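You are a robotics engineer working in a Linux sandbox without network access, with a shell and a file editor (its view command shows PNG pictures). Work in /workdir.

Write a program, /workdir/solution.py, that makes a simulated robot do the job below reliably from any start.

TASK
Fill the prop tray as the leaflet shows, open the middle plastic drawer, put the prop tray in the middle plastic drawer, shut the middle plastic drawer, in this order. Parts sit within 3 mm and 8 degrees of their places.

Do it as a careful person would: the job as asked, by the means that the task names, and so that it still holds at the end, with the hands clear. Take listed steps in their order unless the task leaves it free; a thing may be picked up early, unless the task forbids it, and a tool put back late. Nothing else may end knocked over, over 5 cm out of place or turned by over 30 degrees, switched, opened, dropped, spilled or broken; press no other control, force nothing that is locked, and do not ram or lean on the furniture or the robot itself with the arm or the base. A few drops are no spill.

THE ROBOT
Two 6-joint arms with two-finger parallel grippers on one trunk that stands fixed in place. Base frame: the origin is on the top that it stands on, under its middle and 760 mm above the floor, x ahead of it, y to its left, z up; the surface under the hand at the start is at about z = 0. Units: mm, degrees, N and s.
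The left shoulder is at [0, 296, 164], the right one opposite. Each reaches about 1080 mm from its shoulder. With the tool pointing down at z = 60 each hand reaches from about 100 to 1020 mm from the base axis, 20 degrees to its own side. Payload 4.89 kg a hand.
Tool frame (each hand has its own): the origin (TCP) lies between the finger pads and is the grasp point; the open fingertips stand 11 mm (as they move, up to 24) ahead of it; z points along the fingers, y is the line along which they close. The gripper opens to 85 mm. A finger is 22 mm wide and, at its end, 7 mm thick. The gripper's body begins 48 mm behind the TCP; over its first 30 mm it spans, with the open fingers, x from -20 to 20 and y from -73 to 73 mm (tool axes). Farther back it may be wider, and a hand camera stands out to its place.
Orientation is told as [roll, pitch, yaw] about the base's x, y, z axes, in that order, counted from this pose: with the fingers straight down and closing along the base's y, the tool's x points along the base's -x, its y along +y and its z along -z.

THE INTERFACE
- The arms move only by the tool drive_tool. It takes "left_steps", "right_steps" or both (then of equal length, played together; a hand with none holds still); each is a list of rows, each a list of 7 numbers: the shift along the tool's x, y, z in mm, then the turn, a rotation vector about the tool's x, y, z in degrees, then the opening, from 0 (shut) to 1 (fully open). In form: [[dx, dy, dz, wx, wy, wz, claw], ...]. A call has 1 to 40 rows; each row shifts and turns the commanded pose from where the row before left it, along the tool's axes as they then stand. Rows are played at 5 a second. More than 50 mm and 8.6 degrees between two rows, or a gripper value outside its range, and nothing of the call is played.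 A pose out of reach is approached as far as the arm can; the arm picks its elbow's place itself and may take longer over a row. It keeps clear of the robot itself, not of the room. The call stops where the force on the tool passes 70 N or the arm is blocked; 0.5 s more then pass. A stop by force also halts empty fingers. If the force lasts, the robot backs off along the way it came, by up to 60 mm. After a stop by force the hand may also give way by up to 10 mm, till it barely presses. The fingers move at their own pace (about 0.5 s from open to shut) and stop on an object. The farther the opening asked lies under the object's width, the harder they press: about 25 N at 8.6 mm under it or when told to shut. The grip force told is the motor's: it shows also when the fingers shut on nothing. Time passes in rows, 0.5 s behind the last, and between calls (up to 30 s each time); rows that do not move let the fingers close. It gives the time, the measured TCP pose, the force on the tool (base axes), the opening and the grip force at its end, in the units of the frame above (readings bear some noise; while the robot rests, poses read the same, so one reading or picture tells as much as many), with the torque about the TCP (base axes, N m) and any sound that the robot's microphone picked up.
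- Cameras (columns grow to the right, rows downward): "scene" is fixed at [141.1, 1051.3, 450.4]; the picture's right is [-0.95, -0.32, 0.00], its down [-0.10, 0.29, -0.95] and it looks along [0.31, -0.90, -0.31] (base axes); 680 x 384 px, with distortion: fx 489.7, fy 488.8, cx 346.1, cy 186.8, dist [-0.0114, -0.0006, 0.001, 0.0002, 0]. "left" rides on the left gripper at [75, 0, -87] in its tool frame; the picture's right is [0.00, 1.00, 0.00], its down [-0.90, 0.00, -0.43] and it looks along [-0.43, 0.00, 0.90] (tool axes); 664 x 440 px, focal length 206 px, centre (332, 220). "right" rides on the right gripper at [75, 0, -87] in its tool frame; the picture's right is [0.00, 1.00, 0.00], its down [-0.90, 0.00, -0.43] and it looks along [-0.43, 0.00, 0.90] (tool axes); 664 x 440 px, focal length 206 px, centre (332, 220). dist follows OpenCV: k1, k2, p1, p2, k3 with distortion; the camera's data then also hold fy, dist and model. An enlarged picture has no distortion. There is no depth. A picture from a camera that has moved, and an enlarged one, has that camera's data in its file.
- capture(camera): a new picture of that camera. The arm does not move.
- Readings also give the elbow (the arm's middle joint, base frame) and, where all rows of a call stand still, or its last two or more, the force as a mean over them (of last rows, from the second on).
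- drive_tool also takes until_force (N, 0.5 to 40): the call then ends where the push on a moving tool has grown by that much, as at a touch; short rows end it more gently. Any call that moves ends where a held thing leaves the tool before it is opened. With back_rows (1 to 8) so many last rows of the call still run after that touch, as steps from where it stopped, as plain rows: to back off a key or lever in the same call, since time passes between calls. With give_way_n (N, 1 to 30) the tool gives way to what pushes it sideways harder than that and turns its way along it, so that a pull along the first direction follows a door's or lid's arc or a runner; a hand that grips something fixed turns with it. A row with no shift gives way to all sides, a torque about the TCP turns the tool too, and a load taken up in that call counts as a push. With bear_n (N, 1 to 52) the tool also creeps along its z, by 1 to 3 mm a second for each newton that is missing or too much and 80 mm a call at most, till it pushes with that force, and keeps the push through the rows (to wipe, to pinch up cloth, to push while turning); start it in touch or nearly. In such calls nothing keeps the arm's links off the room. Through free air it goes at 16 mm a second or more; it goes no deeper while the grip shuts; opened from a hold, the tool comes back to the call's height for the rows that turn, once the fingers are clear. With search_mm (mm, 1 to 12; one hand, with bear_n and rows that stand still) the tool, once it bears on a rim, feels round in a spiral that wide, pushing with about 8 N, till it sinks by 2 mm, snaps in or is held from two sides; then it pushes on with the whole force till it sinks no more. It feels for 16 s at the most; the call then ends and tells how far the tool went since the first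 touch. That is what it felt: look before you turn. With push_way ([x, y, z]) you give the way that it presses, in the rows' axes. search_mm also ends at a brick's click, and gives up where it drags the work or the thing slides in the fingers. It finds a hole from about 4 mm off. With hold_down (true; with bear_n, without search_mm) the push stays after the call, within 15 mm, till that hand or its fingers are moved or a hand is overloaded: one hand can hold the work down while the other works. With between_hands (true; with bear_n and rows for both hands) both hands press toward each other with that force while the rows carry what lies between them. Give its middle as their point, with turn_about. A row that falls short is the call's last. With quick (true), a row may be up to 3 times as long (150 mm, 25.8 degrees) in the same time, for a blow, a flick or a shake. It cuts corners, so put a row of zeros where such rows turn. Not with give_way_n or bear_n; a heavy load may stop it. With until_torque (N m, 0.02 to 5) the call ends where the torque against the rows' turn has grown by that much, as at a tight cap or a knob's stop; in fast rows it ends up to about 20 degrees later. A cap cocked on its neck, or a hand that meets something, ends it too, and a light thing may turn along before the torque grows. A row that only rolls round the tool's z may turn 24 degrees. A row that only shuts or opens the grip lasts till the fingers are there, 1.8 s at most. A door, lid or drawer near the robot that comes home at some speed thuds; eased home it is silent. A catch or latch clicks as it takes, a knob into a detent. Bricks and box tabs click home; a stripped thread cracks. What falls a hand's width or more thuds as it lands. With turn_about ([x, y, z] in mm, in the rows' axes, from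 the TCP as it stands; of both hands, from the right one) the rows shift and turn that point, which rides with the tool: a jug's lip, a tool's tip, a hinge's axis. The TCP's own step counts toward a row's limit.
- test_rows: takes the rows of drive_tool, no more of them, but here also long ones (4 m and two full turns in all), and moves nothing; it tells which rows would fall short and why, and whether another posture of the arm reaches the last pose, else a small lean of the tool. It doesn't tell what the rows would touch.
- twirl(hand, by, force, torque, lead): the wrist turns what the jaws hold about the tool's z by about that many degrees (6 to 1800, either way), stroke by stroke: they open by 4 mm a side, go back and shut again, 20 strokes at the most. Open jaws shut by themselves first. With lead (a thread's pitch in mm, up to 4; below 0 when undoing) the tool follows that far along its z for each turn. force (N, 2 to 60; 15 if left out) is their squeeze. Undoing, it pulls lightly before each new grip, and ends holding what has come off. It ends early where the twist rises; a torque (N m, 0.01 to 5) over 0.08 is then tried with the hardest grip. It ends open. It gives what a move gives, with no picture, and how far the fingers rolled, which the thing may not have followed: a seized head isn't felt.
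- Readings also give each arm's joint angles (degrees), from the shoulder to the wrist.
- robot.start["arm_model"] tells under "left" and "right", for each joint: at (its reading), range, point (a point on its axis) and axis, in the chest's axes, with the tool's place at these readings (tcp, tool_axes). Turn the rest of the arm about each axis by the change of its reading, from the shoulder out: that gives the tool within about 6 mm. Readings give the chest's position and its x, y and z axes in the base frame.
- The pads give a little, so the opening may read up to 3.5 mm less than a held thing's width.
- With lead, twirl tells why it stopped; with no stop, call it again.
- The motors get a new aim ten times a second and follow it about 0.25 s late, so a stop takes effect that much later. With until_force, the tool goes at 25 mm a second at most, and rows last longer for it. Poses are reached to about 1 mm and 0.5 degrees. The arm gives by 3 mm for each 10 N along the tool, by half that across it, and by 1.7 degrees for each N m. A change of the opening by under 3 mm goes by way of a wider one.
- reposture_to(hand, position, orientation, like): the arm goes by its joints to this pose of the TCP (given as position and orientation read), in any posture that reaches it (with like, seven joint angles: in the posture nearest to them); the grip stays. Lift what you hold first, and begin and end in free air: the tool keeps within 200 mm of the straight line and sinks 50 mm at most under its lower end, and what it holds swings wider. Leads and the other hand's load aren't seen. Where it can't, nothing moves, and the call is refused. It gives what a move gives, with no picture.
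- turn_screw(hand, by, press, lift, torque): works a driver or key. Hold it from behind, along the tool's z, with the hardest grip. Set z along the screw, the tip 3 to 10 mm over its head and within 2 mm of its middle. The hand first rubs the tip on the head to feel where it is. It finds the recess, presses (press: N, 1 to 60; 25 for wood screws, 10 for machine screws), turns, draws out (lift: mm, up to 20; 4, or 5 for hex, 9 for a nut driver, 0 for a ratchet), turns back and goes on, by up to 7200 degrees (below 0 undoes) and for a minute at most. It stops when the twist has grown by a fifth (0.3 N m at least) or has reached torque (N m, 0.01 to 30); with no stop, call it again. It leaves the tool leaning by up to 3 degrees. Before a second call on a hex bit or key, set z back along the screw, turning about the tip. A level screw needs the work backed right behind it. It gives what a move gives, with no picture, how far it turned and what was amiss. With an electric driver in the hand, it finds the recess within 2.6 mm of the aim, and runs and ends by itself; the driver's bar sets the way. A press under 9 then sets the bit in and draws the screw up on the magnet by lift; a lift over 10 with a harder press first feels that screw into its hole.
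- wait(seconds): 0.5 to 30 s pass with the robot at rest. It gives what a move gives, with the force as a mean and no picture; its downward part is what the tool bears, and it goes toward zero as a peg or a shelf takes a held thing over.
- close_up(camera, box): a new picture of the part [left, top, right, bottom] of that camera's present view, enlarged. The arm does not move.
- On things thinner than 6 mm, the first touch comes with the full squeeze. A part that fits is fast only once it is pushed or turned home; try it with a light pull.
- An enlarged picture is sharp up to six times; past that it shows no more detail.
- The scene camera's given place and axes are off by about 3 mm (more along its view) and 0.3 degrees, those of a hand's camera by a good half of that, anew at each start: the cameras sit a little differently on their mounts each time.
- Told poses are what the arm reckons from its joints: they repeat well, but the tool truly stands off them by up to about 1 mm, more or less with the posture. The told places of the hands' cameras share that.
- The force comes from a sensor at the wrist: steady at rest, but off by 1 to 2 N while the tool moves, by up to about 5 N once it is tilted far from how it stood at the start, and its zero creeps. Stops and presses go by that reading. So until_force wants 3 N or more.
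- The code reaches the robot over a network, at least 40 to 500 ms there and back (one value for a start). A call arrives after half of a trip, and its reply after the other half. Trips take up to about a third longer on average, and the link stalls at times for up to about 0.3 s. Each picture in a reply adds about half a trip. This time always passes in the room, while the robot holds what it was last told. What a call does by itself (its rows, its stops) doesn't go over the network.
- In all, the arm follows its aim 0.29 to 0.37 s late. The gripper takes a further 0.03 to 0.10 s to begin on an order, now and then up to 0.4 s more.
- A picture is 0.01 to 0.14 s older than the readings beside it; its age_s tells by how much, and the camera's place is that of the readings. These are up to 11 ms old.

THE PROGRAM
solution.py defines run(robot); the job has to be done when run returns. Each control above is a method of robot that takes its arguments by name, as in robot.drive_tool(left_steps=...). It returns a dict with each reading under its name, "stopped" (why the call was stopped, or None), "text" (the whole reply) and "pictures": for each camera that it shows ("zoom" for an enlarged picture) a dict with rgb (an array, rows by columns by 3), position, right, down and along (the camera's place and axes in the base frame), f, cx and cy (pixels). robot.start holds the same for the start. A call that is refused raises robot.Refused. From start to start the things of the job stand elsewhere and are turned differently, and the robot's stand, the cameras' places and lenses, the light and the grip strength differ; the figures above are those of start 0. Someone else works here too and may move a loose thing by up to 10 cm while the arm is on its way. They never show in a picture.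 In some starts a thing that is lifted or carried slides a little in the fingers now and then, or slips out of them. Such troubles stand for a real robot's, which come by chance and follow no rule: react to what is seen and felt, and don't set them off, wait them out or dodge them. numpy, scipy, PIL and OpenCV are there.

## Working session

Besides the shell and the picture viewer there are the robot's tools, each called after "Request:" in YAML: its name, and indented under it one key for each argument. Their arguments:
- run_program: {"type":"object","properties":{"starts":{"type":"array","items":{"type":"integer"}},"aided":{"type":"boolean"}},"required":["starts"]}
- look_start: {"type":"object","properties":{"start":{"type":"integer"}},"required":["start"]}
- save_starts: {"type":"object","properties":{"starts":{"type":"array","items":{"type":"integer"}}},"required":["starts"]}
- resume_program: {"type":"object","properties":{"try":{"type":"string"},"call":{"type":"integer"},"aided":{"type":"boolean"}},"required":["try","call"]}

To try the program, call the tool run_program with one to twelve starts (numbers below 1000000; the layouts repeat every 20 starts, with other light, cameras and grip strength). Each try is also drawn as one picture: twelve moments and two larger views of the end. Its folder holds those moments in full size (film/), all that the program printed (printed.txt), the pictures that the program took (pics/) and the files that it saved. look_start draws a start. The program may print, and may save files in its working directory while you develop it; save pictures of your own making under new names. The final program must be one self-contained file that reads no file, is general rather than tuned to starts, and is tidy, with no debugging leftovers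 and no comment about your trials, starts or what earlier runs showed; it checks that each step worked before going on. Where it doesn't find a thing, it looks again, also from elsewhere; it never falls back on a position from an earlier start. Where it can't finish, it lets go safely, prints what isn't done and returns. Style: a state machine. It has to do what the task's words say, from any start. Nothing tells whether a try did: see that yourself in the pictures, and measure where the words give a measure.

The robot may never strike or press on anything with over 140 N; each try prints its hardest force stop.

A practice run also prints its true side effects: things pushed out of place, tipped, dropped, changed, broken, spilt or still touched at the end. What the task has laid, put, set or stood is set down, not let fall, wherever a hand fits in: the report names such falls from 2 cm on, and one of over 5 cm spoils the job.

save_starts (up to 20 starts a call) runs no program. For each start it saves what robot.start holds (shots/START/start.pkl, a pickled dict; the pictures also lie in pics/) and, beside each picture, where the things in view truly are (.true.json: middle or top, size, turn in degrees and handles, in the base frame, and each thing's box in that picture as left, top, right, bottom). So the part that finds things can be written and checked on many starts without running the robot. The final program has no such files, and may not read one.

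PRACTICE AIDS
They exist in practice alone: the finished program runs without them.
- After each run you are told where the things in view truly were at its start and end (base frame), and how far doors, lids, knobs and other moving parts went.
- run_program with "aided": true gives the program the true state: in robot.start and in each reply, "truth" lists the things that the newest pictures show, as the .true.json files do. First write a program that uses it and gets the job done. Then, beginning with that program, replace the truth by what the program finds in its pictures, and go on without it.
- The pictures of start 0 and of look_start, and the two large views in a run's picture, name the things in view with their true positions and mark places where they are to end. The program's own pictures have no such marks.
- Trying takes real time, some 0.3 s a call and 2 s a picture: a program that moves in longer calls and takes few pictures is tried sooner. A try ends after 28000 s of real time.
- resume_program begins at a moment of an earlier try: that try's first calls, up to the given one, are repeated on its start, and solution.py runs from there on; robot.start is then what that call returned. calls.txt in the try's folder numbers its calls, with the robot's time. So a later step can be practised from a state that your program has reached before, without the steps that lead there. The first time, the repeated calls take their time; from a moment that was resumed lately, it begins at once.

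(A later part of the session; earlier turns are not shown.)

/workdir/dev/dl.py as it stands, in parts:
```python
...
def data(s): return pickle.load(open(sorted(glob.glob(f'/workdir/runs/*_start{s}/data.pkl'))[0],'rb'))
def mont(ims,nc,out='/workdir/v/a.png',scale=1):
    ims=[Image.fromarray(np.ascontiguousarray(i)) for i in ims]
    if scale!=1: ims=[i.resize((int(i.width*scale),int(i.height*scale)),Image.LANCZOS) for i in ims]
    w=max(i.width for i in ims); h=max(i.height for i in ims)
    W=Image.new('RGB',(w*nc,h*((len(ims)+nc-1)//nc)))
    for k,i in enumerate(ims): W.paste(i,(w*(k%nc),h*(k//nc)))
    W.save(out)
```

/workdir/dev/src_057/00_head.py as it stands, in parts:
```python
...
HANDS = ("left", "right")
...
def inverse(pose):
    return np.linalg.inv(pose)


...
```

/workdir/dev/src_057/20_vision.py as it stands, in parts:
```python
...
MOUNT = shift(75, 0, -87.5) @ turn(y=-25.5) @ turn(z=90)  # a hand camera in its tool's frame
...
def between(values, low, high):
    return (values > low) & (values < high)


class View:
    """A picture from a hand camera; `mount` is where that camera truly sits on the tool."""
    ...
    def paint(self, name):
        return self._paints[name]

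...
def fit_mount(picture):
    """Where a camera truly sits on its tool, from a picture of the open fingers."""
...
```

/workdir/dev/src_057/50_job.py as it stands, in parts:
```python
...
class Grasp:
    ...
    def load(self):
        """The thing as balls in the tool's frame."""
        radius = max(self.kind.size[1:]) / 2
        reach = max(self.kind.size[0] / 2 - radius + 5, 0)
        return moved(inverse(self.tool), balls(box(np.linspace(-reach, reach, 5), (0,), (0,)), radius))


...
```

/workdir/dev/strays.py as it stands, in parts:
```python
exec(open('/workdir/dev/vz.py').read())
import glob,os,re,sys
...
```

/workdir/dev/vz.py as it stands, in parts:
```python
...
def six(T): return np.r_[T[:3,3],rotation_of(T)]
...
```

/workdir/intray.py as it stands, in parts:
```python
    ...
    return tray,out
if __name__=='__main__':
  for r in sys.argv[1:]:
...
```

```bash
cd /workdir && cat src/20_vision.py; cat dev/vz.py
```

```text
# ---------------------------------------------------------------- pictures

MOUNT = shift(75, 0, -87.5) @ turn(y=-25.5) @ turn(z=90)  # a hand camera in its tool's frame
LENS_F, LENS_CENTRE = 206.0, np.array([332.0, 220.0])


def between(values, low, high):
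    return (values > low) & (values < high)


class View:
    """A picture from a hand camera; `mount` is where that camera truly sits on the tool."""

    def __init__(self, picture, mount=MOUNT, gap=FULL_GAP):
        told = shift(*picture["position"])
        told[:3, :3] = np.column_stack([picture["right"], picture["down"], picture["along"]])
        self.tool = told @ inverse(MOUNT)
        self.pose = self.tool @ mount
        self.f = picture["f"]
        self.centre = np.array([picture["cx"], picture["cy"]]) - 0.5
        self.rgb = cv2.GaussianBlur(np.asarray(picture["rgb"], np.float32) / 255, (0, 0), 0.8)
        self.shape = self.rgb.shape[:2]
        self.tint = self.rgb - 0.9 * self.rgb.mean(axis=2, keepdims=True)
        red, _, blue = cv2.split(self.rgb)
        self.shades = {"redness": np.log(red + 0.08), "blueness": np.log(blue + 0.08), "coolness": 2 * (blue - red)}
        self.open = ~self._gripper_mask(gap)
        self._paints = self._classify()

    def project(self, points):
        local = apply(inverse(self.pose), points)
        return self.centre + self.f * local[..., :2] / np.maximum(local[..., 2:], 1.0)

    def lift(self, pixels, z):
        """Where the rays of these pixels meet the level z."""
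        slopes = (np.asarray(pixels, float) - self.centre) / self.f
        rays = slopes @ self.pose[:3, :2].T + self.pose[:3, 2]
        return self.pose[:3, 3] + rays * (z - self.pose[2, 3]) / np.minimum(rays[..., 2:], -1e-3)

    def sample(self, image, pixels):
        """Values of an image at an (n, m, 2) or (n, 2) array of pixels; zero outside it."""
        grid = np.asarray(pixels, np.float32)
        if grid.ndim == 2:
            return ndimage.map_coordinates(np.asarray(image, np.float32), grid.T[::-1], order=1)
        return cv2.remap(np.asarray(image, np.float32), grid, None, cv2.INTER_LINEAR)

    def cover(self, hulls, pose=np.eye(4), grow=0):
        """The pixels that these convex pieces cover."""
        mask = np.zeros(self.shape, np.uint8)
        for hull in hulls:
            corners = np.clip(self.project(apply(pose, hull)), -2e4, 2e4)
            polygon = cv2.convexHull(np.round(corners).astype(np.int32))
            cv2.fillConvexPoly(mask, polygon, 1)
            if grow:
                cv2.polylines(mask, [polygon], True, 1, 2 * int(grow) + 1)
        return mask > 0

    def paint(self, name):
        return self._paints[name]

    def _gripper_mask(self, gap):
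        tip, half = tip_reach(gap), gap / 2
        back = np.vstack([box((-8, 8), (half, half + 13), (tip - 7,)), box((-12, 12), (half, half + 16), (tip - 38,))])
        links = np.vstack([box((-20, 20), (half, half + 34), (tip - 39,)), box((-20, 20), (8, 75), (-70,))])
        pieces = [*finger_pads(gap), back, links, back * (1, -1, 1), links * (1, -1, 1),
                  box((-20, 25), (-40, 40), (-54, -70))]
        return self.cover(pieces, self.tool, 2 + self.f / 150)

    def _classify(self):
        """Colour classes, judged against the table top nearby, since light and cameras differ."""
        hue, sat, val = cv2.split(cv2.cvtColor(self.rgb, cv2.COLOR_RGB2HSV))
        hue = wrap(hue - 140) + 140
        plain = between(hue, 28.5, 40) & between(sat, 0.5, 0.86) & (val > 0.25) & self.open
        d_hue, d_sat, d_val = (hue - self._local_mean(hue, plain, 33.5), sat - self._local_mean(sat, plain, 0.68),
                               val / self._local_mean(val, plain, 0.67))
        d_hue = np.where((val > 0.97) & (d_hue > 0), np.maximum(d_hue - 4, 0), d_hue)
        green = between(hue, 62, 175) & (sat > 0.3) & (val > 0.06)
        orange = between(d_hue, -20, -4.5) & (sat > 0.76) & (d_val > 0.4)
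        table = between(d_hue, -6.5, 6) & (d_sat > -0.2) & (d_val > 0.25) & ~orange
        lid = between(d_hue, 2.5, 70) & between(sat, 0.25, 0.8) & ((d_val > 1.06) | between(d_hue, 7, 35))
        white = (sat < 0.3) & (d_val > 0.62)
        return {
            "table": table,
            "thing": ~table,
            "carrot": orange | green,
            "red": between(hue, -18, 13) & (sat > 0.55) & (d_val > 0.25),
            "yellow": between(d_hue, 5, 28) & (sat > 0.8) & (d_val > 0.45),
            "lid": lid,
            "cup": white | between(d_hue, 3, 70) | (between(d_hue, -1, 3) & (d_sat > 0.07)),
            "blue": between(hue, 195, 224) & (sat > 0.55) & (d_val > 0.12),
            "violet": between(hue, 226, 300) & (sat > 0.3) & (val > 0.04),
            "slate": (d_val < 0.92) & ((sat < 0.36) | (between(hue, 160, 226) & (sat < 0.55))),
            "pale": (d_sat < -0.14) & (d_val > 0.5),
            "wood": (d_sat < -0.14) & (d_val > 0.5) & (sat > 0.22),
            "white": white,
            "finger": (sat * d_val < 0.42) & (d_val < 0.75),
        }

    def _local_mean(self, channel, where, usual):
        def spread(image):
            return cv2.GaussianBlur(cv2.resize(image, (83, 55), interpolation=cv2.INTER_AREA), (0, 0), self.f / 50)
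        weight = where.astype(np.float32)
        typical = np.median(channel[where]) if where.sum() > 500 else usual
        mean = (spread(channel * weight) + 0.02 * typical) / (spread(weight) + 0.02)
        return cv2.resize(mean.astype(np.float32), self.shape[::-1])


# ---------------------------------------------------------------- fitting outlines

@dataclass
class Fit:
    pose: np.ndarray
    support: float  # the share of the visible outline that lies on an edge in the pictures
    seen: float     # the share of the outline that is visible


def outline(view, hulls, pose, spacing=2.0):
    """Points on the outline of convex pieces, with the outward normals in the picture."""
    polygons, found = [], []
    for hull in hulls:
        points = apply(pose, hull)
        pixels = view.project(points)
        order = cv2.convexHull(pixels.astype(np.float32), returnPoints=False).ravel()
        points, pixels = points[order], pixels[order]
        sides = np.roll(pixels, -1, axis=0) - pixels
        spans = np.linalg.norm(sides, axis=1) + 1e-9
        normals = sides[:, ::-1] * (1, -1) / spans[:, None]
        ends = np.cumsum(spans)
        step = max(spacing * view.f / length(points.mean(0) - view.pose[:3, 3]), 1.5, ends[-1] / 600)
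        marks = np.arange(step / 2, ends[-1], step)
        side = np.searchsorted(ends, marks)
        share = 1 - (ends[side] - marks) / spans[side]
        found.append((points[side] + share[:, None] * (np.roll(points, -1, axis=0) - points)[side], normals[side]))
        polygons.append((normals, np.sum(normals * pixels, axis=1)))
    kept = []
    for index, (points, normals) in enumerate(found):
        beside = view.project(points) + 0.3 * normals
        free = np.ones(len(points), bool)
        for walls, offsets in polygons[:index] + polygons[index + 1:]:
            free &= (beside @ walls.T - offsets).max(axis=1, initial=-1) > 0
        kept.append((points[free], normals[free]))
    return np.vstack([k[0] for k in kept]), np.vstack([k[1] for k in kept])


def peak_of(curves):
    """Where each row has its highest point, finer than a sample."""
    rows = np.arange(len(curves))
    best = 1 + np.argmax(curves[:, 1:-1], axis=1)
    before, at, after = (curves[rows, best + k] for k in (-1, 0, 1))
    return best + np.clip(0.5 * (after - before) / np.maximum(2 * at - before - after, 1e-9), -0.5, 0.5)


def find_edges(view, paint, pixels, normals, reach):
    """How far along each normal the paint ends, in pixels, and whether it does so within reach."""
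    steps = np.arange(-np.ceil(reach) - 5, np.ceil(reach) + 5.1, 0.5)
    lines = pixels[:, None] + steps[:, None] * normals[:, None]
    rows = np.arange(len(pixels))
    nearness = np.clip(1 - 0.4 * (steps / reach) ** 2, 0, None) * (np.abs(steps) < reach + 1)
    if paint in view.shades:
        fall = -ndimage.gaussian_filter1d(view.sample(view.shades[paint], lines), 1.2, axis=1, order=1)
        return steps[0] + peak_of(fall * nearness) / 2, (fall * nearness).max(axis=1) > 0.008
    fall = -ndimage.gaussian_filter1d(view.sample(view.paint(paint), lines), 4, axis=1, order=1, mode="nearest")
    rough = np.argmax(fall * nearness, axis=1)
    change = np.linalg.norm(ndimage.gaussian_filter1d(view.sample(view.tint, lines), 1.2, axis=1, order=1), axis=2)
    window = np.exp(-((steps - steps[rough][:, None]) / 3.5) ** 4)
    return steps[0] + peak_of(change * window) / 2, fall[rows, rough] > 0.05


ON_TABLE = (30, 30, 0, 0, 0, 30)  # how far a pose may be off: along, then about its own x, y and z


def fit_outline(views, hulls, paint, start, slack=ON_TABLE, reach=8.0, hidden=(), within=0.8, above=-np.inf):
    """Move a shape from its start pose until its outline lies on the edges in the views.

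    Left out are the parts that the `hidden` hulls cover and those lower than `above` in the shape's frame.
    """
    scale = np.array(slack, float) * (1, 1, 1, *np.radians([1, 1, 1]))
    usable = [view.open & ~view.cover(hidden, grow=2) for view in views]
    pose, total, support, seen = start, np.zeros(6), 0.0, 0.0
    for span in np.geomspace(reach, 1.5 * within, 5).repeat(2):
        slopes, misses, weights, good, visible, count = [], [], [], 0, 0, 0
        for view, mask in zip(views, usable):
            points, normals = outline(view, hulls, pose)
            pixels = view.project(points)
            count += len(points)
            keep = np.minimum(view.sample(mask, pixels - 4 * normals), view.sample(mask, pixels + 4 * normals)) > 0.99
            keep &= apply(inverse(pose), points)[:, 2] > above
            if not keep.any():
                continue
            points, normals, pixels = points[keep], normals[keep], pixels[keep]
            local = apply(inverse(view.pose), points)
            grain = np.maximum(local[:, 2], 20) / view.f
            offsets, found = find_edges(view, paint, pixels, normals, max(span / np.median(grain), 2.5))
            found &= view.sample(mask, pixels + (offsets[:, None] + 2) * normals) > 0.99
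            outward = np.column_stack([normals, -np.sum(normals * local[:, :2], axis=1) / (grain * view.f)])
            outward = outward @ view.pose[:3, :3].T @ pose[:3, :3]
            miss = offsets * grain
            slopes.append(np.hstack([outward, np.cross(apply(inverse(pose), points), outward)]) * scale)
            misses.append(miss)
            weights.append(found / (1 + (miss / np.maximum(span / 3, 0.7 * grain)) ** 2) ** 2 / (0.3 + grain ** 2))
            good += np.sum(found & (np.abs(miss) < np.maximum(within, 1.2 * grain)))
            visible += len(points)
        if visible < 8:
            return Fit(pose, 0.0, 0.0)
        slopes, misses, weights = np.vstack(slopes), np.hstack(misses), np.hstack(weights)
        step = np.linalg.solve((slopes.T * weights) @ slopes + np.eye(6), (slopes.T * weights) @ misses - total)
        total += step
        pose = pose @ shift(*(step * scale)[:3]) @ turn(*np.degrees(step * scale)[3:])
        support, seen = good / visible, visible / count
    return Fit(pose, float(support), float(seen))


FINGER_BOX = [202, 190, 462, 362]  # the part of a hand camera's view that shows the open fingers


def fit_mount(picture):
    """Where a camera truly sits on its tool, from a picture of the open fingers."""
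    view = View(picture)
    backs = [box((-8, 16), (side * 49, side * 70), (-2, -30)) for side in (-1, 1)]
    view.open = ~view.cover(backs, view.tool)
    view.open[int(view.project(apply(view.tool, (0, 0, -18)))[1]):] = False
    fit = fit_outline([view], finger_pads(FULL_GAP), "finger", view.tool, (3, 3, 3, 0, 0, 0.3), 5, within=0.3)
    return Fit(inverse(fit.pose) @ view.pose, fit.support, fit.seen)


import glob as _g
for _f in sorted(_g.glob('/workdir/src/*.py')): exec(compile(open(_f).read(),_f,'exec'))
exec(open('/workdir/dev/dl.py').read())
np.set_printoptions(precision=2,suppress=True,linewidth=220)
def draw(view,items,img=None):
    img=(view.rgb*255).astype(np.uint8).copy() if img is None else img
    for hulls,pose in items:
        pts,_=outline(view,hulls,pose,1.0)
        for u,v in np.round(view.project(pts)).astype(int):
            if 0<=u<img.shape[1] and 0<=v<img.shape[0]: img[v,u]=(0,255,255)
    return img
def tpose(t,z=None): return flat(*t['centre'][:2],t['yaw'],t['centre'][2] if z is None else z)
def six(T): return np.r_[T[:3,3],rotation_of(T)]
STARTS=sorted({int(f.split('start')[1].split('/')[0]) for f in _g.glob('/workdir/runs/*_start*/data.pkl')})
def drawfit(view,hulls,paint,pose,reach=4,img=None,tol=1.2):
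    img=(view.rgb*255).astype(np.uint8).copy() if img is None else img
    pts,n=outline(view,hulls,pose,1.5); px=view.project(pts); k=view.sample(view.open,px)>.99
    if not k.any(): return img
    o,ok=find_edges(view,paint,px[k],n[k],reach)
    for (u,v),a,b in zip(px[k],o,ok): cv2.circle(img,(int(round(u)),int(round(v))),1,(255,0,255) if not b else (0,255,0) if abs(a)<tol else (255,0,0) if a>0 else (0,128,255),-1)
    return img
def mounts(D): return {h:fit_mount(D[h+'_fing1']).pose for h in HANDS}
KINDS={'carrot':CARROT,'eggplant':EGGPLANT,'lemon':LEMON,'pod':POD,'pepper':PEPPER,'bar':BAR}
def cabpose(T):
    d=[t for t in T if t['name']=='middle plastic drawer'][0]; i=[t for t in T if t['name']=='middle plastic drawer inside']
    v=np.array(d['centre'][:2])-d['handles'][0][:2]
    return flat(*d['handles'][0][:2],np.degrees(np.arctan2(v[1],v[0])))
def shot_truth(s):
    import json
    out=[]
    for f in _g.glob(f'/workdir/shots/{s%20}/pics/*.true.json'):
        j=json.load(open(f)); j=j['things'] if isinstance(j,dict) else j
        for t in j:
            t.pop('box',None)
            if t not in out: out.append(t)
    return out
def views(run): return pickle.load(open(f'/workdir/runs/{run}/views.pkl','rb'))
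def mkview(p): return View(p,p['mount'],min(max(p['gap'],0),85))
```

```bash
cd /workdir && cat src/40_rig.py | head -60; cat > dev/t70.py <<'EOF'
exec(open('/workdir/dev/vz.py').read())
import json,sys
from PIL import Image
def pic(run,n):
    j=json.load(open(f'/workdir/runs/{run}/pics/{n}.json')); j['rgb']=np.array(Image.open(f'/workdir/runs/{run}/pics/{n}.png').convert('RGB')); return j
if __name__=='__main__':
    run='058_start2011'
    m={'left':fit_mount(pic(run,'005_zoom')),'right':fit_mount(pic(run,'013_zoom'))}
    print({h:(f.support,six(inverse(MOUNT)@f.pose)) for h,f in m.items()})
    V=[View(pic(run,n),m[n.split('_')[1]].pose) for n in ('006_left','009_left','014_right','016_right','019_right')]
    for name,f,vs in (('cab',find_cabinet,V[:4]),('cab5',find_cabinet,V),('leaf',find_leaflet,V[:4]),('rack',find_rack,V[:4]),('tray',find_tray,V[:4])):
        r=f(vs); print(name,None if r is None else six(r))
    rows=[np.hstack([(v.rgb*255).astype('u1'),*[np.repeat(v.paint(p)[...,None],3,2).astype('u1')*255 for p in ('wood','slate')]]) for v in V[:4]]
    Image.fromarray(np.vstack(rows)).resize((1494,1320)).save('/workdir/v/a.png')
EOF
python3 dev/t70.py
```

```text
# ---------------------------------------------------------------- driving the robot

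class Rig:
    """The robot, with its latest readings."""

    def __init__(self, robot):
        self.robot, self.reading = robot, robot.start
        self.arms = {hand: Arm(robot.start["arm_model"][hand], robot.start["chest position"]) for hand in HANDS}
        self.mount = dict.fromkeys(HANDS, Fit(MOUNT, 0.4, 0.0))
        self.aim = {hand: self.pose(hand) for hand in HANDS}  # the commanded pose, as far as it can be reckoned
        self.doubt = dict.fromkeys(HANDS, 1.0)                # the variance of its position
        self.opening = dict.fromkeys(HANDS, FULL_GAP)

    def pose(self, hand):
        pose = shift(*self.reading[hand + "_position"])
        pose[:3, :3] = Rotation.from_euler("xyz", self.reading[hand + "_orientation"], degrees=True).as_matrix()
        return pose @ DOWN

    def gap(self, hand):
        return float(np.clip(self.reading[hand + "_finger_gap"], 0, FULL_GAP))

    def holds(self, hand):
        return self.gap(hand) > self.opening[hand] + 1.5

    def follow(self, hand, poses, **options):
        """Play a path.  Returns why it was stopped, or None."""
        rows, at = [], self.aim[hand]
        for pose in poses:  # the robot rounds each row, so the next one makes up for that
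            step = inverse(at) @ pose
            way, twist = np.round(step[:3, 3], 1), np.round(rotation_of(step), 2)
            rows.append([*way.tolist(), *twist.tolist(), self.opening[hand] / FULL_GAP])
            at = at @ shift(*way) @ turn(*twist)
        for first in range(0, len(rows), 40):
            self.reading = self.robot.drive_tool(**{hand + "_steps": rows[first:first + 40]}, **options)
            if self.reading["stopped"]:
                break
        self._reckon(hand, self.pose(hand) if "bear_n" in options else poses[-1])
        return self.reading["stopped"]

    def _reckon(self, hand, goal):
        """The joints stick and slip round the commanded pose: making up for all of that would only double it."""
        pose = self.pose(hand)
        print("     off", np.round([*(pose - goal)[:3, 3], *rotation_of(pose @ inverse(goal))], 1))
        if self.reading["stopped"] or apart(pose, goal) > 6:
            self.aim[hand], self.doubt[hand] = pose, 0.05
            return
        doubt = self.doubt[hand] + 0.005 + (0.002 * apart(self.aim[hand], goal)) ** 2
        share = doubt / (doubt + 0.12)
        self.aim[hand], self.doubt[hand] = blend(goal, pose, 0.15), doubt * (1 - share)
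        self.aim[hand][:3, 3] = blend(goal, pose, share)[:3, 3]

    def move(self, hand, goal, step=15.0, **options):
        return self.follow(hand, straight(self.aim[hand], goal, step, min(step, 7.0)), **options)

    def glide(self, hand, poses, step=10.0, **options):
        """Play a path slowly, easing to a halt at its corners and wherever a call has to end."""
        path = [self.aim[hand]] + poses
        legs = [np.hstack([(b - a)[:3, 3], 4 * rotation_of(b @ inverse(a))]) / step for a, b in zip(path, poses)]
        marks = np.cumsum([0] + [length(leg) for leg in legs])
        corners = (mark for mark, a, b in zip(marks[1:], legs, legs[1:]) if unit(a) @ unit(b) < 0.8)
{'left': (0.851063829787234, array([-1.14, -1.52,  0.89, -0.  ,  0.01, -0.01])), 'right': (0.8627450980392157, array([ 1.63, -0.39, -0.37,  0.  ,  0.01, -0.02]))}
cab [ 697.89 -367.86    0.      0.      0.    -57.88]
cab5 [ 698.14 -366.96    0.      0.      0.    -58.07]
leaf [553.23 396.92   0.     0.     0.    -1.79]
rack None
tray [278.76 -20.47   0.    -0.    -0.   -92.4 ]
```

View /workdir/v/a.png

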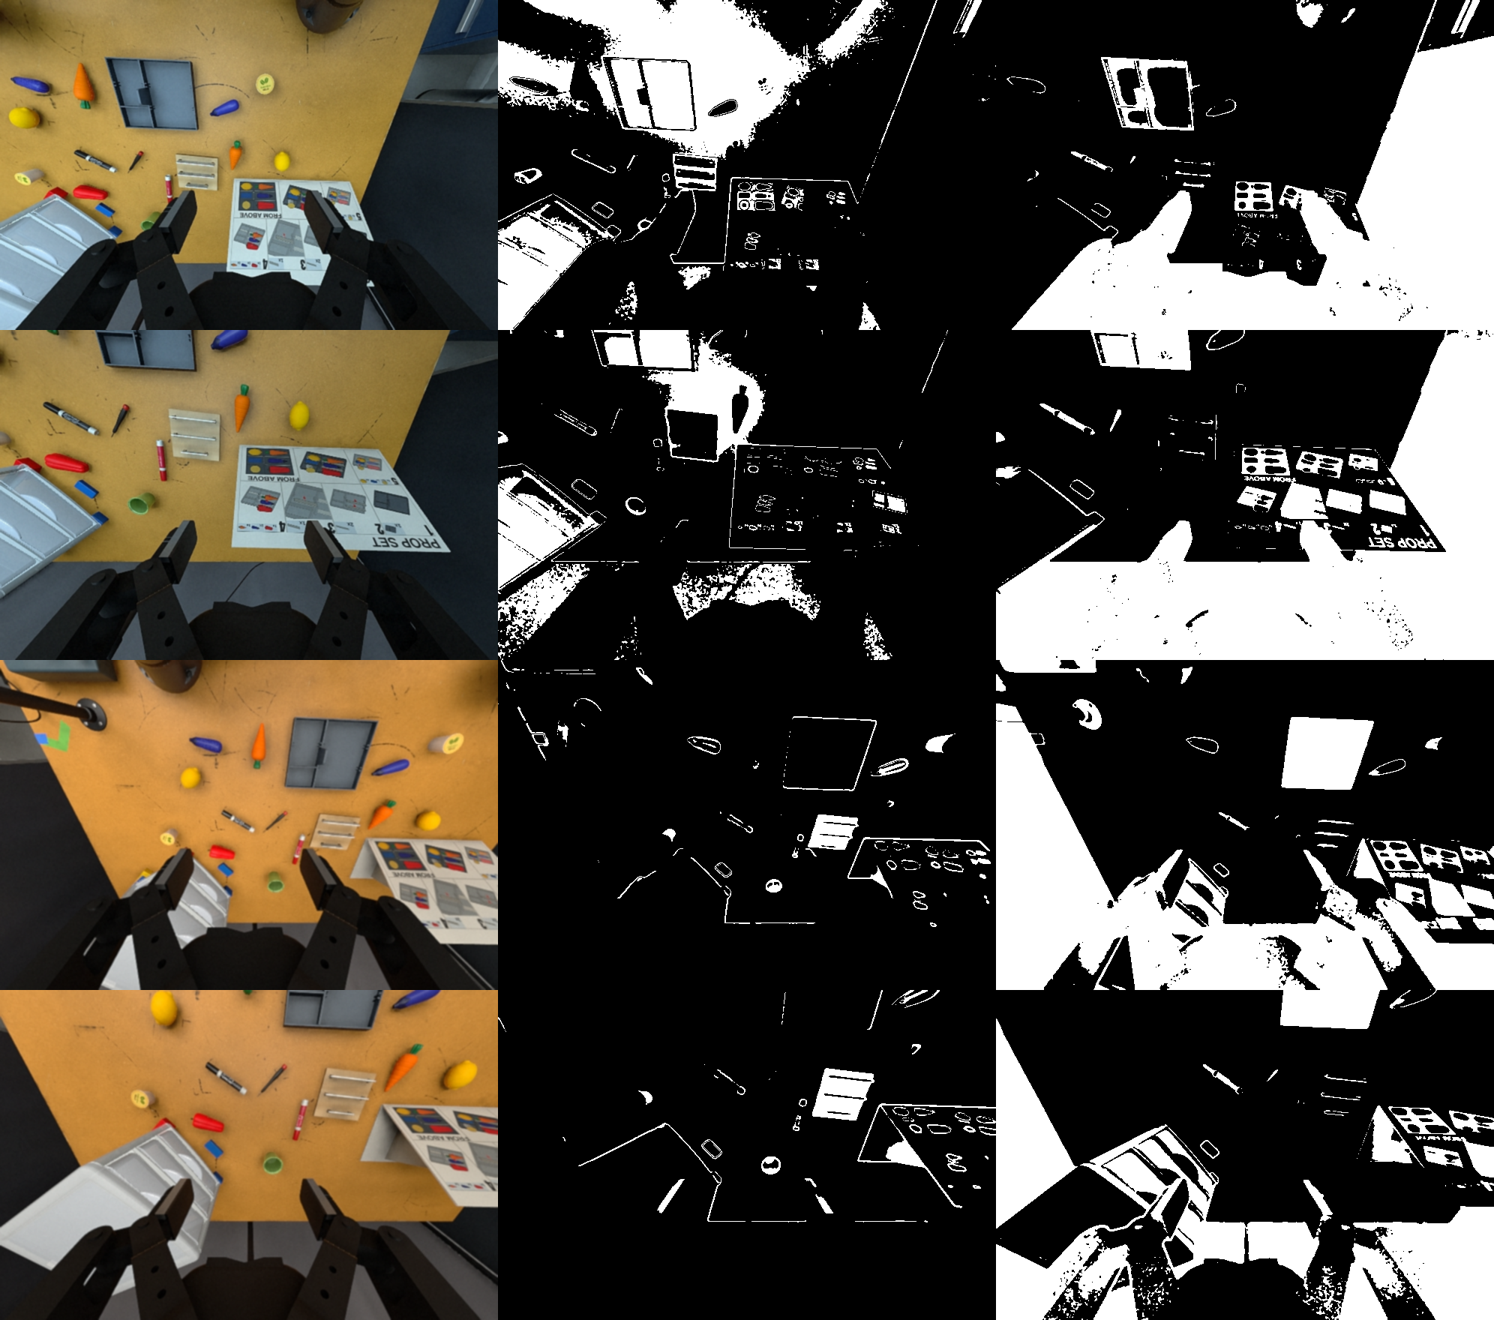

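Request:
save_starts:
  starts: [3000,3020,3040,3060,3080,3100,3120,3140,3160,3180,3200,3220,3240,3260,3280,3300,3320,3340,3360,2011]

```text
shots/3000: start.pkl, pics/000_scene.true.json, pics/000_right.true.json, pics/000_left.true.json
shots/3020: start.pkl, pics/000_scene.true.json, pics/000_right.true.json, pics/000_left.true.json
shots/3040: start.pkl, pics/000_scene.true.json, pics/000_right.true.json, pics/000_left.true.json
shots/3060: start.pkl, pics/000_scene.true.json, pics/000_right.true.json, pics/000_left.true.json
shots/3080: start.pkl, pics/000_scene.true.json, pics/000_right.true.json, pics/000_left.true.json
shots/3100: start.pkl, pics/000_scene.true.json, pics/000_right.true.json, pics/000_left.true.json
shots/3120: start.pkl, pics/000_scene.true.json, pics/000_right.true.json, pics/000_left.true.json
shots/3140: start.pkl, pics/000_scene.true.json, pics/000_right.true.json, pics/000_left.true.json
shots/3160: start.pkl, pics/000_scene.true.json, pics/000_right.true.json, pics/000_left.true.json
shots/3180: start.pkl, pics/000_scene.true.json, pics/000_right.true.json, pics/000_left.true.json
shots/3200: start.pkl, pics/000_scene.true.json, pics/000_right.true.json, pics/000_left.true.json
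shots/3220: start.pkl, pics/000_scene.true.json, pics/000_right.true.json, pics/000_left.true.json
shots/3240: start.pkl, pics/000_scene.true.json, pics/000_right.true.json, pics/000_left.true.json
shots/3260: start.pkl, pics/000_scene.true.json, pics/000_right.true.json, pics/000_left.true.json
shots/3280: start.pkl, pics/000_scene.true.json, pics/000_right.true.json, pics/000_left.true.json
shots/3300: start.pkl, pics/000_scene.true.json, pics/000_right.true.json, pics/000_left.true.json
shots/3320: start.pkl, pics/000_scene.true.json, pics/000_right.true.json, pics/000_left.true.json
shots/3340: start.pkl, pics/000_scene.true.json, pics/000_right.true.json, pics/000_left.true.json
shots/3360: start.pkl, pics/000_scene.true.json, pics/000_right.true.json, pics/000_left.true.json
shots/2011: start.pkl, pics/000_scene.true.json, pics/000_right.true.json, pics/000_left.true.json
```

```bash
cd /workdir; ls shots | tr '\n' ' '; ls shots/3000/pics; ls runs | wc -l; df -h . | tail -1; nproc
```

```text
0 1 10 11 12 13 14 15 16 17 18 19 2 2011 3 3000 3020 3040 3060 3080 3100 3120 3140 3160 3180 3200 3220 3240 3260 3280 3300 3320 3340 3360 4 5 6 7 8 9 000_left.json
000_left.png
000_left.true.json
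000_right.json
000_right.png
000_right.true.json
000_scene.json
000_scene.png
000_scene.true.json
174
/dev/vda        252G   14G   68G  17% /
2
```

```bash
cd /workdir && cat > dev/t71.py <<'EOF'
exec(open('/workdir/dev/t70.py').read().split("if __name__")[0])
import glob,os,re
def load(f):
    j=json.load(open(f[:-4]+'.json')); j['rgb']=np.array(Image.open(f).convert('RGB')); return j
def stats(f):
    v=View(load(f)); h,s,val=cv2.split(cv2.cvtColor(v.rgb,cv2.COLOR_RGB2HSV))
    t=between(h,20,52)&(s>0.4)&(val>0.25)&v.open
    c=np.median(v.rgb[t],axis=0); w=(s<0.35)&(val>0.75*c[0])&v.open
    w=ndimage.binary_erosion(w,iterations=2)
    cw=np.median(v.rgb[w],axis=0) if w.sum()>300 else np.full(3,np.nan)
    L=np.log(v.rgb[t]+1e-3)
    raw=np.asarray(load(f)['rgb'],float)[...,1]; n=np.median(np.abs(raw-cv2.GaussianBlur(raw,(0,0),1.5))[t])
    return [np.median(h[t]),np.median(s[t]),c[0],np.median(L[:,0]-L[:,1]),np.median(L[:,2]-L[:,1]),np.log(cw[0]/cw[1]),np.log(cw[2]/cw[1]),n,t.mean()]
if __name__=='__main__':
    D={}
    for d in sorted(glob.glob('runs/*_start*'))+glob.glob('shots/*'):
        s=int(re.findall(r'\d+',d)[-1])
        for hand in HANDS:
            fs=sorted(glob.glob(f'{d}/pics/0[01]?_{hand}.png'))[:3]
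            if len(fs)>len(D.get((s,hand),[])): D[s,hand]=fs
    S={k:np.array([stats(f) for f in fs]) for k,fs in D.items()}
    pickle.dump((D,S),open('/tmp/casts.pkl','wb'))
    A=np.array([v[0] for v in S.values()]); K=list(S)
    print(len(A)); print('hue sat val  tR/G tB/G wR/G wB/G noise share')
    for q in (0,1,5,50,95,99,100): print(q,np.nanpercentile(A,q,axis=0))
    print('sd',np.nanstd(A,axis=0)); print('within',np.nanmean([np.nanstd(v,axis=0) for v in S.values() if len(v)==3],axis=0).round(3).tolist())
    for c in (0,1,2,7):
        o=np.argsort(A[:,c]); print(c,[(K[i],round(A[i,c],2)) for i in [*o[:5],*o[-6:]]])
EOF
time python3 dev/t71.py
```

```text
260
hue sat val  tR/G tB/G wR/G wB/G noise share
0 [27.46  0.59  0.51  0.19 -1.03 -0.16 -0.22  0.72  0.24]
1 [29.97  0.61  0.55  0.29 -0.95 -0.07 -0.12  0.74  0.31]
5 [30.82  0.63  0.6   0.31 -0.89 -0.05 -0.1   0.85  0.36]
50 [32.69  0.68  0.71  0.37 -0.76  0.02 -0.03  1.46  0.43]
95 [34.89  0.73  0.85  0.42 -0.66  0.07  0.04  2.11  0.49]
99 [36.47  0.75  0.91  0.44 -0.64  0.11  0.06  2.29  0.53]
100 [42.01  0.77  0.97  0.5  -0.63  0.12  0.08  2.38  0.55]
sd [1.4  0.03 0.08 0.04 0.07 0.04 0.04 0.39 0.05]
within [0.187, 0.01, 0.026, 0.003, 0.027, 0.019, 0.025, 0.04, 0.042]
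0 [((81, 'right'), np.float64(27.46)), ((15, 'right'), np.float64(29.42)), ((33, 'right'), np.float64(29.93)), ((52, 'right'), np.float64(29.99)), ((53, 'left'), np.float64(30.11)), ((2009, 'left'), np.float64(35.33)), ((60, 'right'), np.float64(36.01)), ((35, 'left'), np.float64(36.28)), ((12, 'left'), np.float64(36.74)), ((43, 'left'), np.float64(37.26)), ((2011, 'left'), np.float64(42.01))]
1 [((12, 'left'), np.float64(0.59)), ((2011, 'left'), np.float64(0.59)), ((2009, 'right'), np.float64(0.61)), ((2000, 'right'), np.float64(0.61)), ((49, 'right'), np.float64(0.62)), ((3240, 'left'), np.float64(0.74)), ((34, 'left'), np.float64(0.74)), ((71, 'left'), np.float64(0.74)), ((53, 'left'), np.float64(0.75)), ((14, 'left'), np.float64(0.76)), ((29, 'left'), np.float64(0.77))]
2 [((38, 'left'), np.float64(0.51)), ((68, 'right'), np.float64(0.51)), ((20, 'left'), np.float64(0.55)), ((3120, 'left'), np.float64(0.55)), ((3140, 'left'), np.float64(0.56)), ((2008, 'left'), np.float64(0.89)), ((42, 'right'), np.float64(0.9)), ((52, 'left'), np.float64(0.91)), ((86, 'right'), np.float64(0.92)), ((3060, 'right'), np.float64(0.95)), ((9, 'right'), np.float64(0.97))]
7 [((3280, 'left'), np.float64(0.72)), ((60, 'left'), np.float64(0.74)), ((30, 'right'), np.float64(0.74)), ((34, 'right'), np.float64(0.75)), ((3020, 'right'), np.float64(0.77)), ((2003, 'right'), np.float64(2.23)), ((51, 'right'), np.float64(2.28)), ((19, 'left'), np.float64(2.29)), ((8, 'right'), np.float64(2.29)), ((3040, 'right'), np.float64(2.31)), ((1000, 'right'), np.float64(2.38))]
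real	0m57.225s
user	0m50.629s
sys	0m7.394s
```

```bash
cd /workdir && sed -n 60,110p src/40_rig.py; cat dev/replay.py; cat dev/wrap.py; cat build.sh; python3 - <<'EOF'
import pickle,numpy as np
np.set_printoptions(precision=3,suppress=True,linewidth=200)
D,S=pickle.load(open('/tmp/casts.pkl','rb'))
K=[k for k in S if len(S[k])==3]
A=np.array([np.nanmean(S[k],axis=0) for k in K])
print(np.corrcoef(A[:,2:8].T)); print(A.mean(0),A.std(0))
for c in (3,4,5,6):
    o=np.argsort(A[:,c])
    for i in [*o[:3],*o[-3:]]: print(c,K[i],A[i])
EOF
```

```text
        corners = (mark for mark, a, b in zip(marks[1:], legs, legs[1:]) if unit(a) @ unit(b) < 0.8)
        halts = [0, *(mark for mark in corners if 0.5 < mark < marks[-1] - 0.5), marks[-1]]
        for begin, end in zip(halts, halts[1:]):
            cuts = np.linspace(begin, end, int((end - begin) / 36) + 2)
            for a, b in zip(cuts, cuts[1:]):
                places = np.interp(a + (b - a) * shares(b - a, 3), marks, np.arange(len(path)) * (1 - 1e-9))
                if self.follow(hand, [blend(path[int(at)], path[int(at) + 1], at % 1) for at in places], **options):
                    return self.reading["stopped"]
        return None

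    def rest(self, hand, rows=2, **options):
        self.follow(hand, [self.aim[hand]] * rows, **options)

    def grip(self, hand, gap):
        self.opening[hand] = float(np.clip(gap, 0, FULL_GAP))
        self.rest(hand)

    def reposture(self, hand, goal, flipped):
        """Go to a pose by the joints, with the wrist flipped or not."""
        angles = Rotation.from_matrix((goal @ DOWN)[:3, :3]).as_euler("xyz", degrees=True)
        self.reading = self.robot.reposture_to(hand=hand, position=goal[:3, 3].tolist(), orientation=angles.tolist(),
                                               like=[0, 0, 0, 90, *((-20, -40) if flipped else (90, 50)), 0])
        self.aim[hand], self.arms[hand].flipped = self.pose(hand), self.reading[hand + "_joint angles"][5] < 0

    def look(self, hand, points=None):
        """A view from a hand's camera, enlarged to the given points if there are any."""
        if self.opening[hand] == FULL_GAP and self.mount[hand].support < 0.7:
            self._calibrate(hand)
        if points is not None:
            local = apply(inverse(self.pose(hand) @ MOUNT), points)
            pixels = np.clip(LENS_CENTRE + LENS_F * local[:, :2] / np.maximum(local[:, 2:], 1), 0, 2 * LENS_CENTRE)
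            share = max(((np.ptp(pixels, axis=0) / 2 + 6) / LENS_CENTRE).max(), 1 / 5)
            if share < 0.9:
                half = LENS_CENTRE * share
                middle = np.clip((pixels.min(axis=0) + pixels.max(axis=0)) / 2, half, 2 * LENS_CENTRE - half)
                part = [int(round(v)) for v in (*(middle - half), *(middle + half))]
                return self._view(hand, self.robot.close_up(camera=hand, box=part)["pictures"]["zoom"])
        return self._view(hand, self.robot.capture(camera=hand)["pictures"][hand])

    def _calibrate(self, hand):
        """Learn where the camera sits, unless the open fingers were made out better before another background."""
        fit = fit_mount(self.robot.close_up(camera=hand, box=FINGER_BOX)["pictures"]["zoom"])
        print("   mount", hand, np.round([*(fit.pose - MOUNT)[:3, 3], fit.support], 2))
        best = max(fit, self.mount[hand], key=lambda fit: fit.support)
        self.mount[hand] = Fit(best.pose, best.support + 0.02, best.seen)

    def _view(self, hand, picture):
        return View(picture, self.mount[hand].pose, self.gap(hand))


exec(open('/workdir/dev/fake.py').read())
import re
def job_at(run,n):
    """an offline Job as it stood at call n of a run"""
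    s=int(run.split('start')[1]); j=Job(Fake(s)); V=views(run)
    ks=[k for k in V if k<=n]; p=V[ks[-1]]
    c=j.scene; c.cabinet,c.leaflet,c.tray=p['cabinet'],p['leaflet'],p['tray']; j.place=LEAFLET[p['place'] or 0]
    c.views=[mkview(V[k]) for k in ks if V[k]['who'].split('/')[-1]=='survey' and V[k]['f']<210][-4:]; c.rack=find_rack(c.views); c.filled={LEAFLET[i]:np.eye(4) for i in p.get('filled') or []}
    R=dict(j.rig.reading)
    for l in open(f'/workdir/runs/{run}/log.txt'):
        m=re.match(r'#(\d+) \S+ \S+ ([lr]) n\d+ (\{.*?\})? *(\[.*?\]) (\[.*?\]).*gap (\S+)',l)
        if m and int(m[1])<=n:
            h={'l':'left','r':'right'}[m[2]]; R[h+'_position']=eval(m[4]); R[h+'_orientation']=eval(m[5]); R[h+'_finger_gap']=float(m[6]); j.hand=h
    j.rig.reading=R; j.rig.aim={h:j.rig.pose(h) for h in HANDS}
    return j,V
def why(room,pose):
    po=room.arm.posture(pose)
    if po is None: return 'out of reach'
    (arm,travel),hand=po,moved(pose,room.hand); body=np.vstack([hand,arm+(0,0,0,5)])
    return dict(travel=round(travel),other=round(spacing(body,room.other_arm)-20),self=round(min(spacing(hand,arm[6:]),spacing(arm[:6],arm[14:]))),low=round((arm[:6,2]-arm[:6,3]).min()-CLUTTER_TOP),solids=[round(s.spacing(body)) for s in room.solids])


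# ================= development wrapper
import sys as _sys, pickle as _pickle, traceback as _tb, time as _time
class _Spy:
    def __init__(s, robot):
        s._r = robot; s.start = robot.start; s.Refused = robot.Refused; s.n = 0; s.pics = {}; s.last = robot.start; s.truth = {}
    def __getattr__(s, name):
        f = getattr(s._r, name)
        def call(**kw):
            r = f(**kw); s.n += 1
            who = '/'.join(x.name for x in _tb.extract_stack()[:-1] if x.name not in ('_run_module_as_main','_run_code','rest','look','run','_run','<module>','follow','move','call'))[-60:]
            if 'left_position' in r: s.last = r
            if name == 'drive_tool':
                for h in HANDS:
                    if h + '_steps' in kw:
                        print(f"#{s.n} {r['time_s']} {who} {h[0]} n{len(kw[h+'_steps'])}", {k: v for k, v in kw.items() if 'steps' not in k} or '', r[h+'_position'], r[h+'_orientation'], 'F', r[h+'_contact_force'], 'T', r[h+'_wrist_torque'], 'gap', r[h+'_finger_gap'], r[h+'_grasp_force'], r['stopped'] or '', *[f'{k}:{v}' for k, v in r.items() if 'sound' in k or 'heard' in k], file=_log)
            for k, p in r.get('pictures', {}).items():
                s.pics[s.n] = dict(p, who=who, hand=kw.get('camera'), gap=s.last.get(kw.get('camera', '') + '_finger_gap'), truth=r.get('truth'), mount=getattr(s.job.rig.mount.get(kw.get('camera')),'pose',None), tray=s.job.scene.tray, cabinet=s.job.scene.cabinet, leaflet=s.job.scene.leaflet, rack=s.job.scene.rack, stock={k.name:list(v) for k,v in s.job.scene.stock.items()}, spares=list(s.job.scene.spares), filled=[LEAFLET.index(q) for q in s.job.scene.filled], place=s.job.place and LEAFLET.index(s.job.place), tool=s.job.grasp and s.job.grasp.tool)
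                new = [t for t in r.get('truth') or [] if str(t) not in s.truth and 'inside' not in t['name']]
                for t in new: s.truth[str(t)] = 1
                print(f"#{s.n} pic {who}", *[(t['name'], t['centre'], t.get('yaw', t.get('now')), t.get('tilt')) for t in new], file=_log)
            return r
        return call
class _Tee:
    def write(s, t):
        _log.write(t)
        s.buf = getattr(s, 'buf', '') + t
        if s.buf.endswith('\n'):
            if not s.buf.startswith('  '): _out.write(s.buf[:200].rstrip() + '\n')
            s.buf = ''
    def flush(s): pass
def run(robot):
    global _log, _out
    _log = open('log.txt', 'w'); _out = _sys.stdout; _sys.stdout = _Tee()
    np.set_printoptions(precision=2, suppress=True, linewidth=200)
    spy = _Spy(robot); spy.job = Job(spy); t0 = _time.process_time()
    try:
        globals().get('experiment', Job.run)(spy.job)
    except Exception:
        _tb.print_exc(file=_log); _out.write("CRASH " + repr(_sys.exc_info()[1])[:150])
    print('  cpu', _time.process_time() - t0)
    _sys.stdout = _out; _log.close(); _pickle.dump(spy.pics, open('views.pkl', 'wb'))
#!/bin/sh
# ./build.sh dev [experiment.py] | ./build.sh final
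cd /workdir
if [ "$1" = final ]; then cat src/*.py | grep -v '^ *print("   ' > solution.py; else cat src/*.py dev/wrap.py $2 > solution.py; fi
python3 -c "exec(open('solution.py').read())" && wc -l solution.py
[[ 1.     0.082  0.288  0.125 -0.115  0.057]
 [ 0.082  1.    -0.697  0.949 -0.702 -0.011]
 [ 0.288 -0.697  1.    -0.654  0.828  0.053]
 [ 0.125  0.949 -0.654  1.    -0.732 -0.017]
 [-0.115 -0.702  0.828 -0.732  1.     0.035]
 [ 0.057 -0.011  0.053 -0.017  0.035  1.   ]]
[32.793  0.679  0.719  0.367 -0.77   0.025 -0.041  1.475  0.426] [1.403 0.028 0.073 0.037 0.058 0.035 0.037 0.391 0.026]
3 (2011, 'left') [41.861  0.578  0.633  0.19  -0.669 -0.14   0.049  2.145  0.405]
3 (12, 'left') [36.541  0.574  0.793  0.252 -0.6   -0.074  0.058  0.85   0.377]
3 (35, 'left') [36.142  0.623  0.635  0.282 -0.691 -0.043  0.036  1.813  0.385]
3 (52, 'right') [30.18   0.724  0.868  0.445 -0.84   0.087 -0.083  1.684  0.467]
3 (53, 'left') [29.941  0.746  0.698  0.465 -0.901  0.12  -0.097  0.977  0.437]
3 (81, 'right') [27.79   0.736  0.641  0.5   -0.828  0.134 -0.066  1.265  0.448]
4 (29, 'left') [32.843  0.751  0.645  0.412 -0.973  0.065 -0.102  1.23   0.418]
4 (29, 'right') [32.403  0.74   0.667  0.415 -0.93   0.067 -0.109  1.537  0.466]
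4 (72, 'right') [33.291  0.731  0.588  0.394 -0.916  0.036 -0.096  1.458  0.454]
4 (2019, 'left') [30.646  0.644  0.87   0.376 -0.655  0.056  0.017  1.899  0.389]
4 (2002, 'right') [33.094  0.625  0.779  0.327 -0.651 -0.034  0.052  1.367  0.391]
4 (12, 'left') [36.541  0.574  0.793  0.252 -0.6   -0.074  0.058  0.85   0.377]
5 (2011, 'left') [41.861  0.578  0.633  0.19  -0.669 -0.14   0.049  2.145  0.405]
5 (12, 'left') [36.541  0.574  0.793  0.252 -0.6   -0.074  0.058  0.85   0.377]
5 (60, 'right') [36.219  0.638  0.672  0.29  -0.722 -0.063  0.007  1.45   0.428]
5 (53, 'left') [29.941  0.746  0.698  0.465 -0.901  0.12  -0.097  0.977  0.437]
5 (8, 'left') [30.787  0.742  0.726  0.445 -0.906  0.121 -0.142  1.556  0.45 ]
5 (81, 'right') [27.79   0.736  0.641  0.5   -0.828  0.134 -0.066  1.265  0.448]
6 (8, 'left') [30.787  0.742  0.726  0.445 -0.906  0.121 -0.142  1.556  0.45 ]
6 (71, 'left') [32.064  0.733  0.615  0.415 -0.902  0.068 -0.113  1.167  0.427]
6 (54, 'left') [31.729  0.71   0.765  0.405 -0.83   0.065 -0.112  2.132  0.442]
6 (2002, 'right') [33.094  0.625  0.779  0.327 -0.651 -0.034  0.052  1.367  0.391]
6 (13, 'left') [34.94   0.624  0.63   0.298 -0.676 -0.03   0.058  1.897  0.417]
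6 (12, 'left') [36.541  0.574  0.793  0.252 -0.6   -0.074  0.058  0.85   0.377]
```

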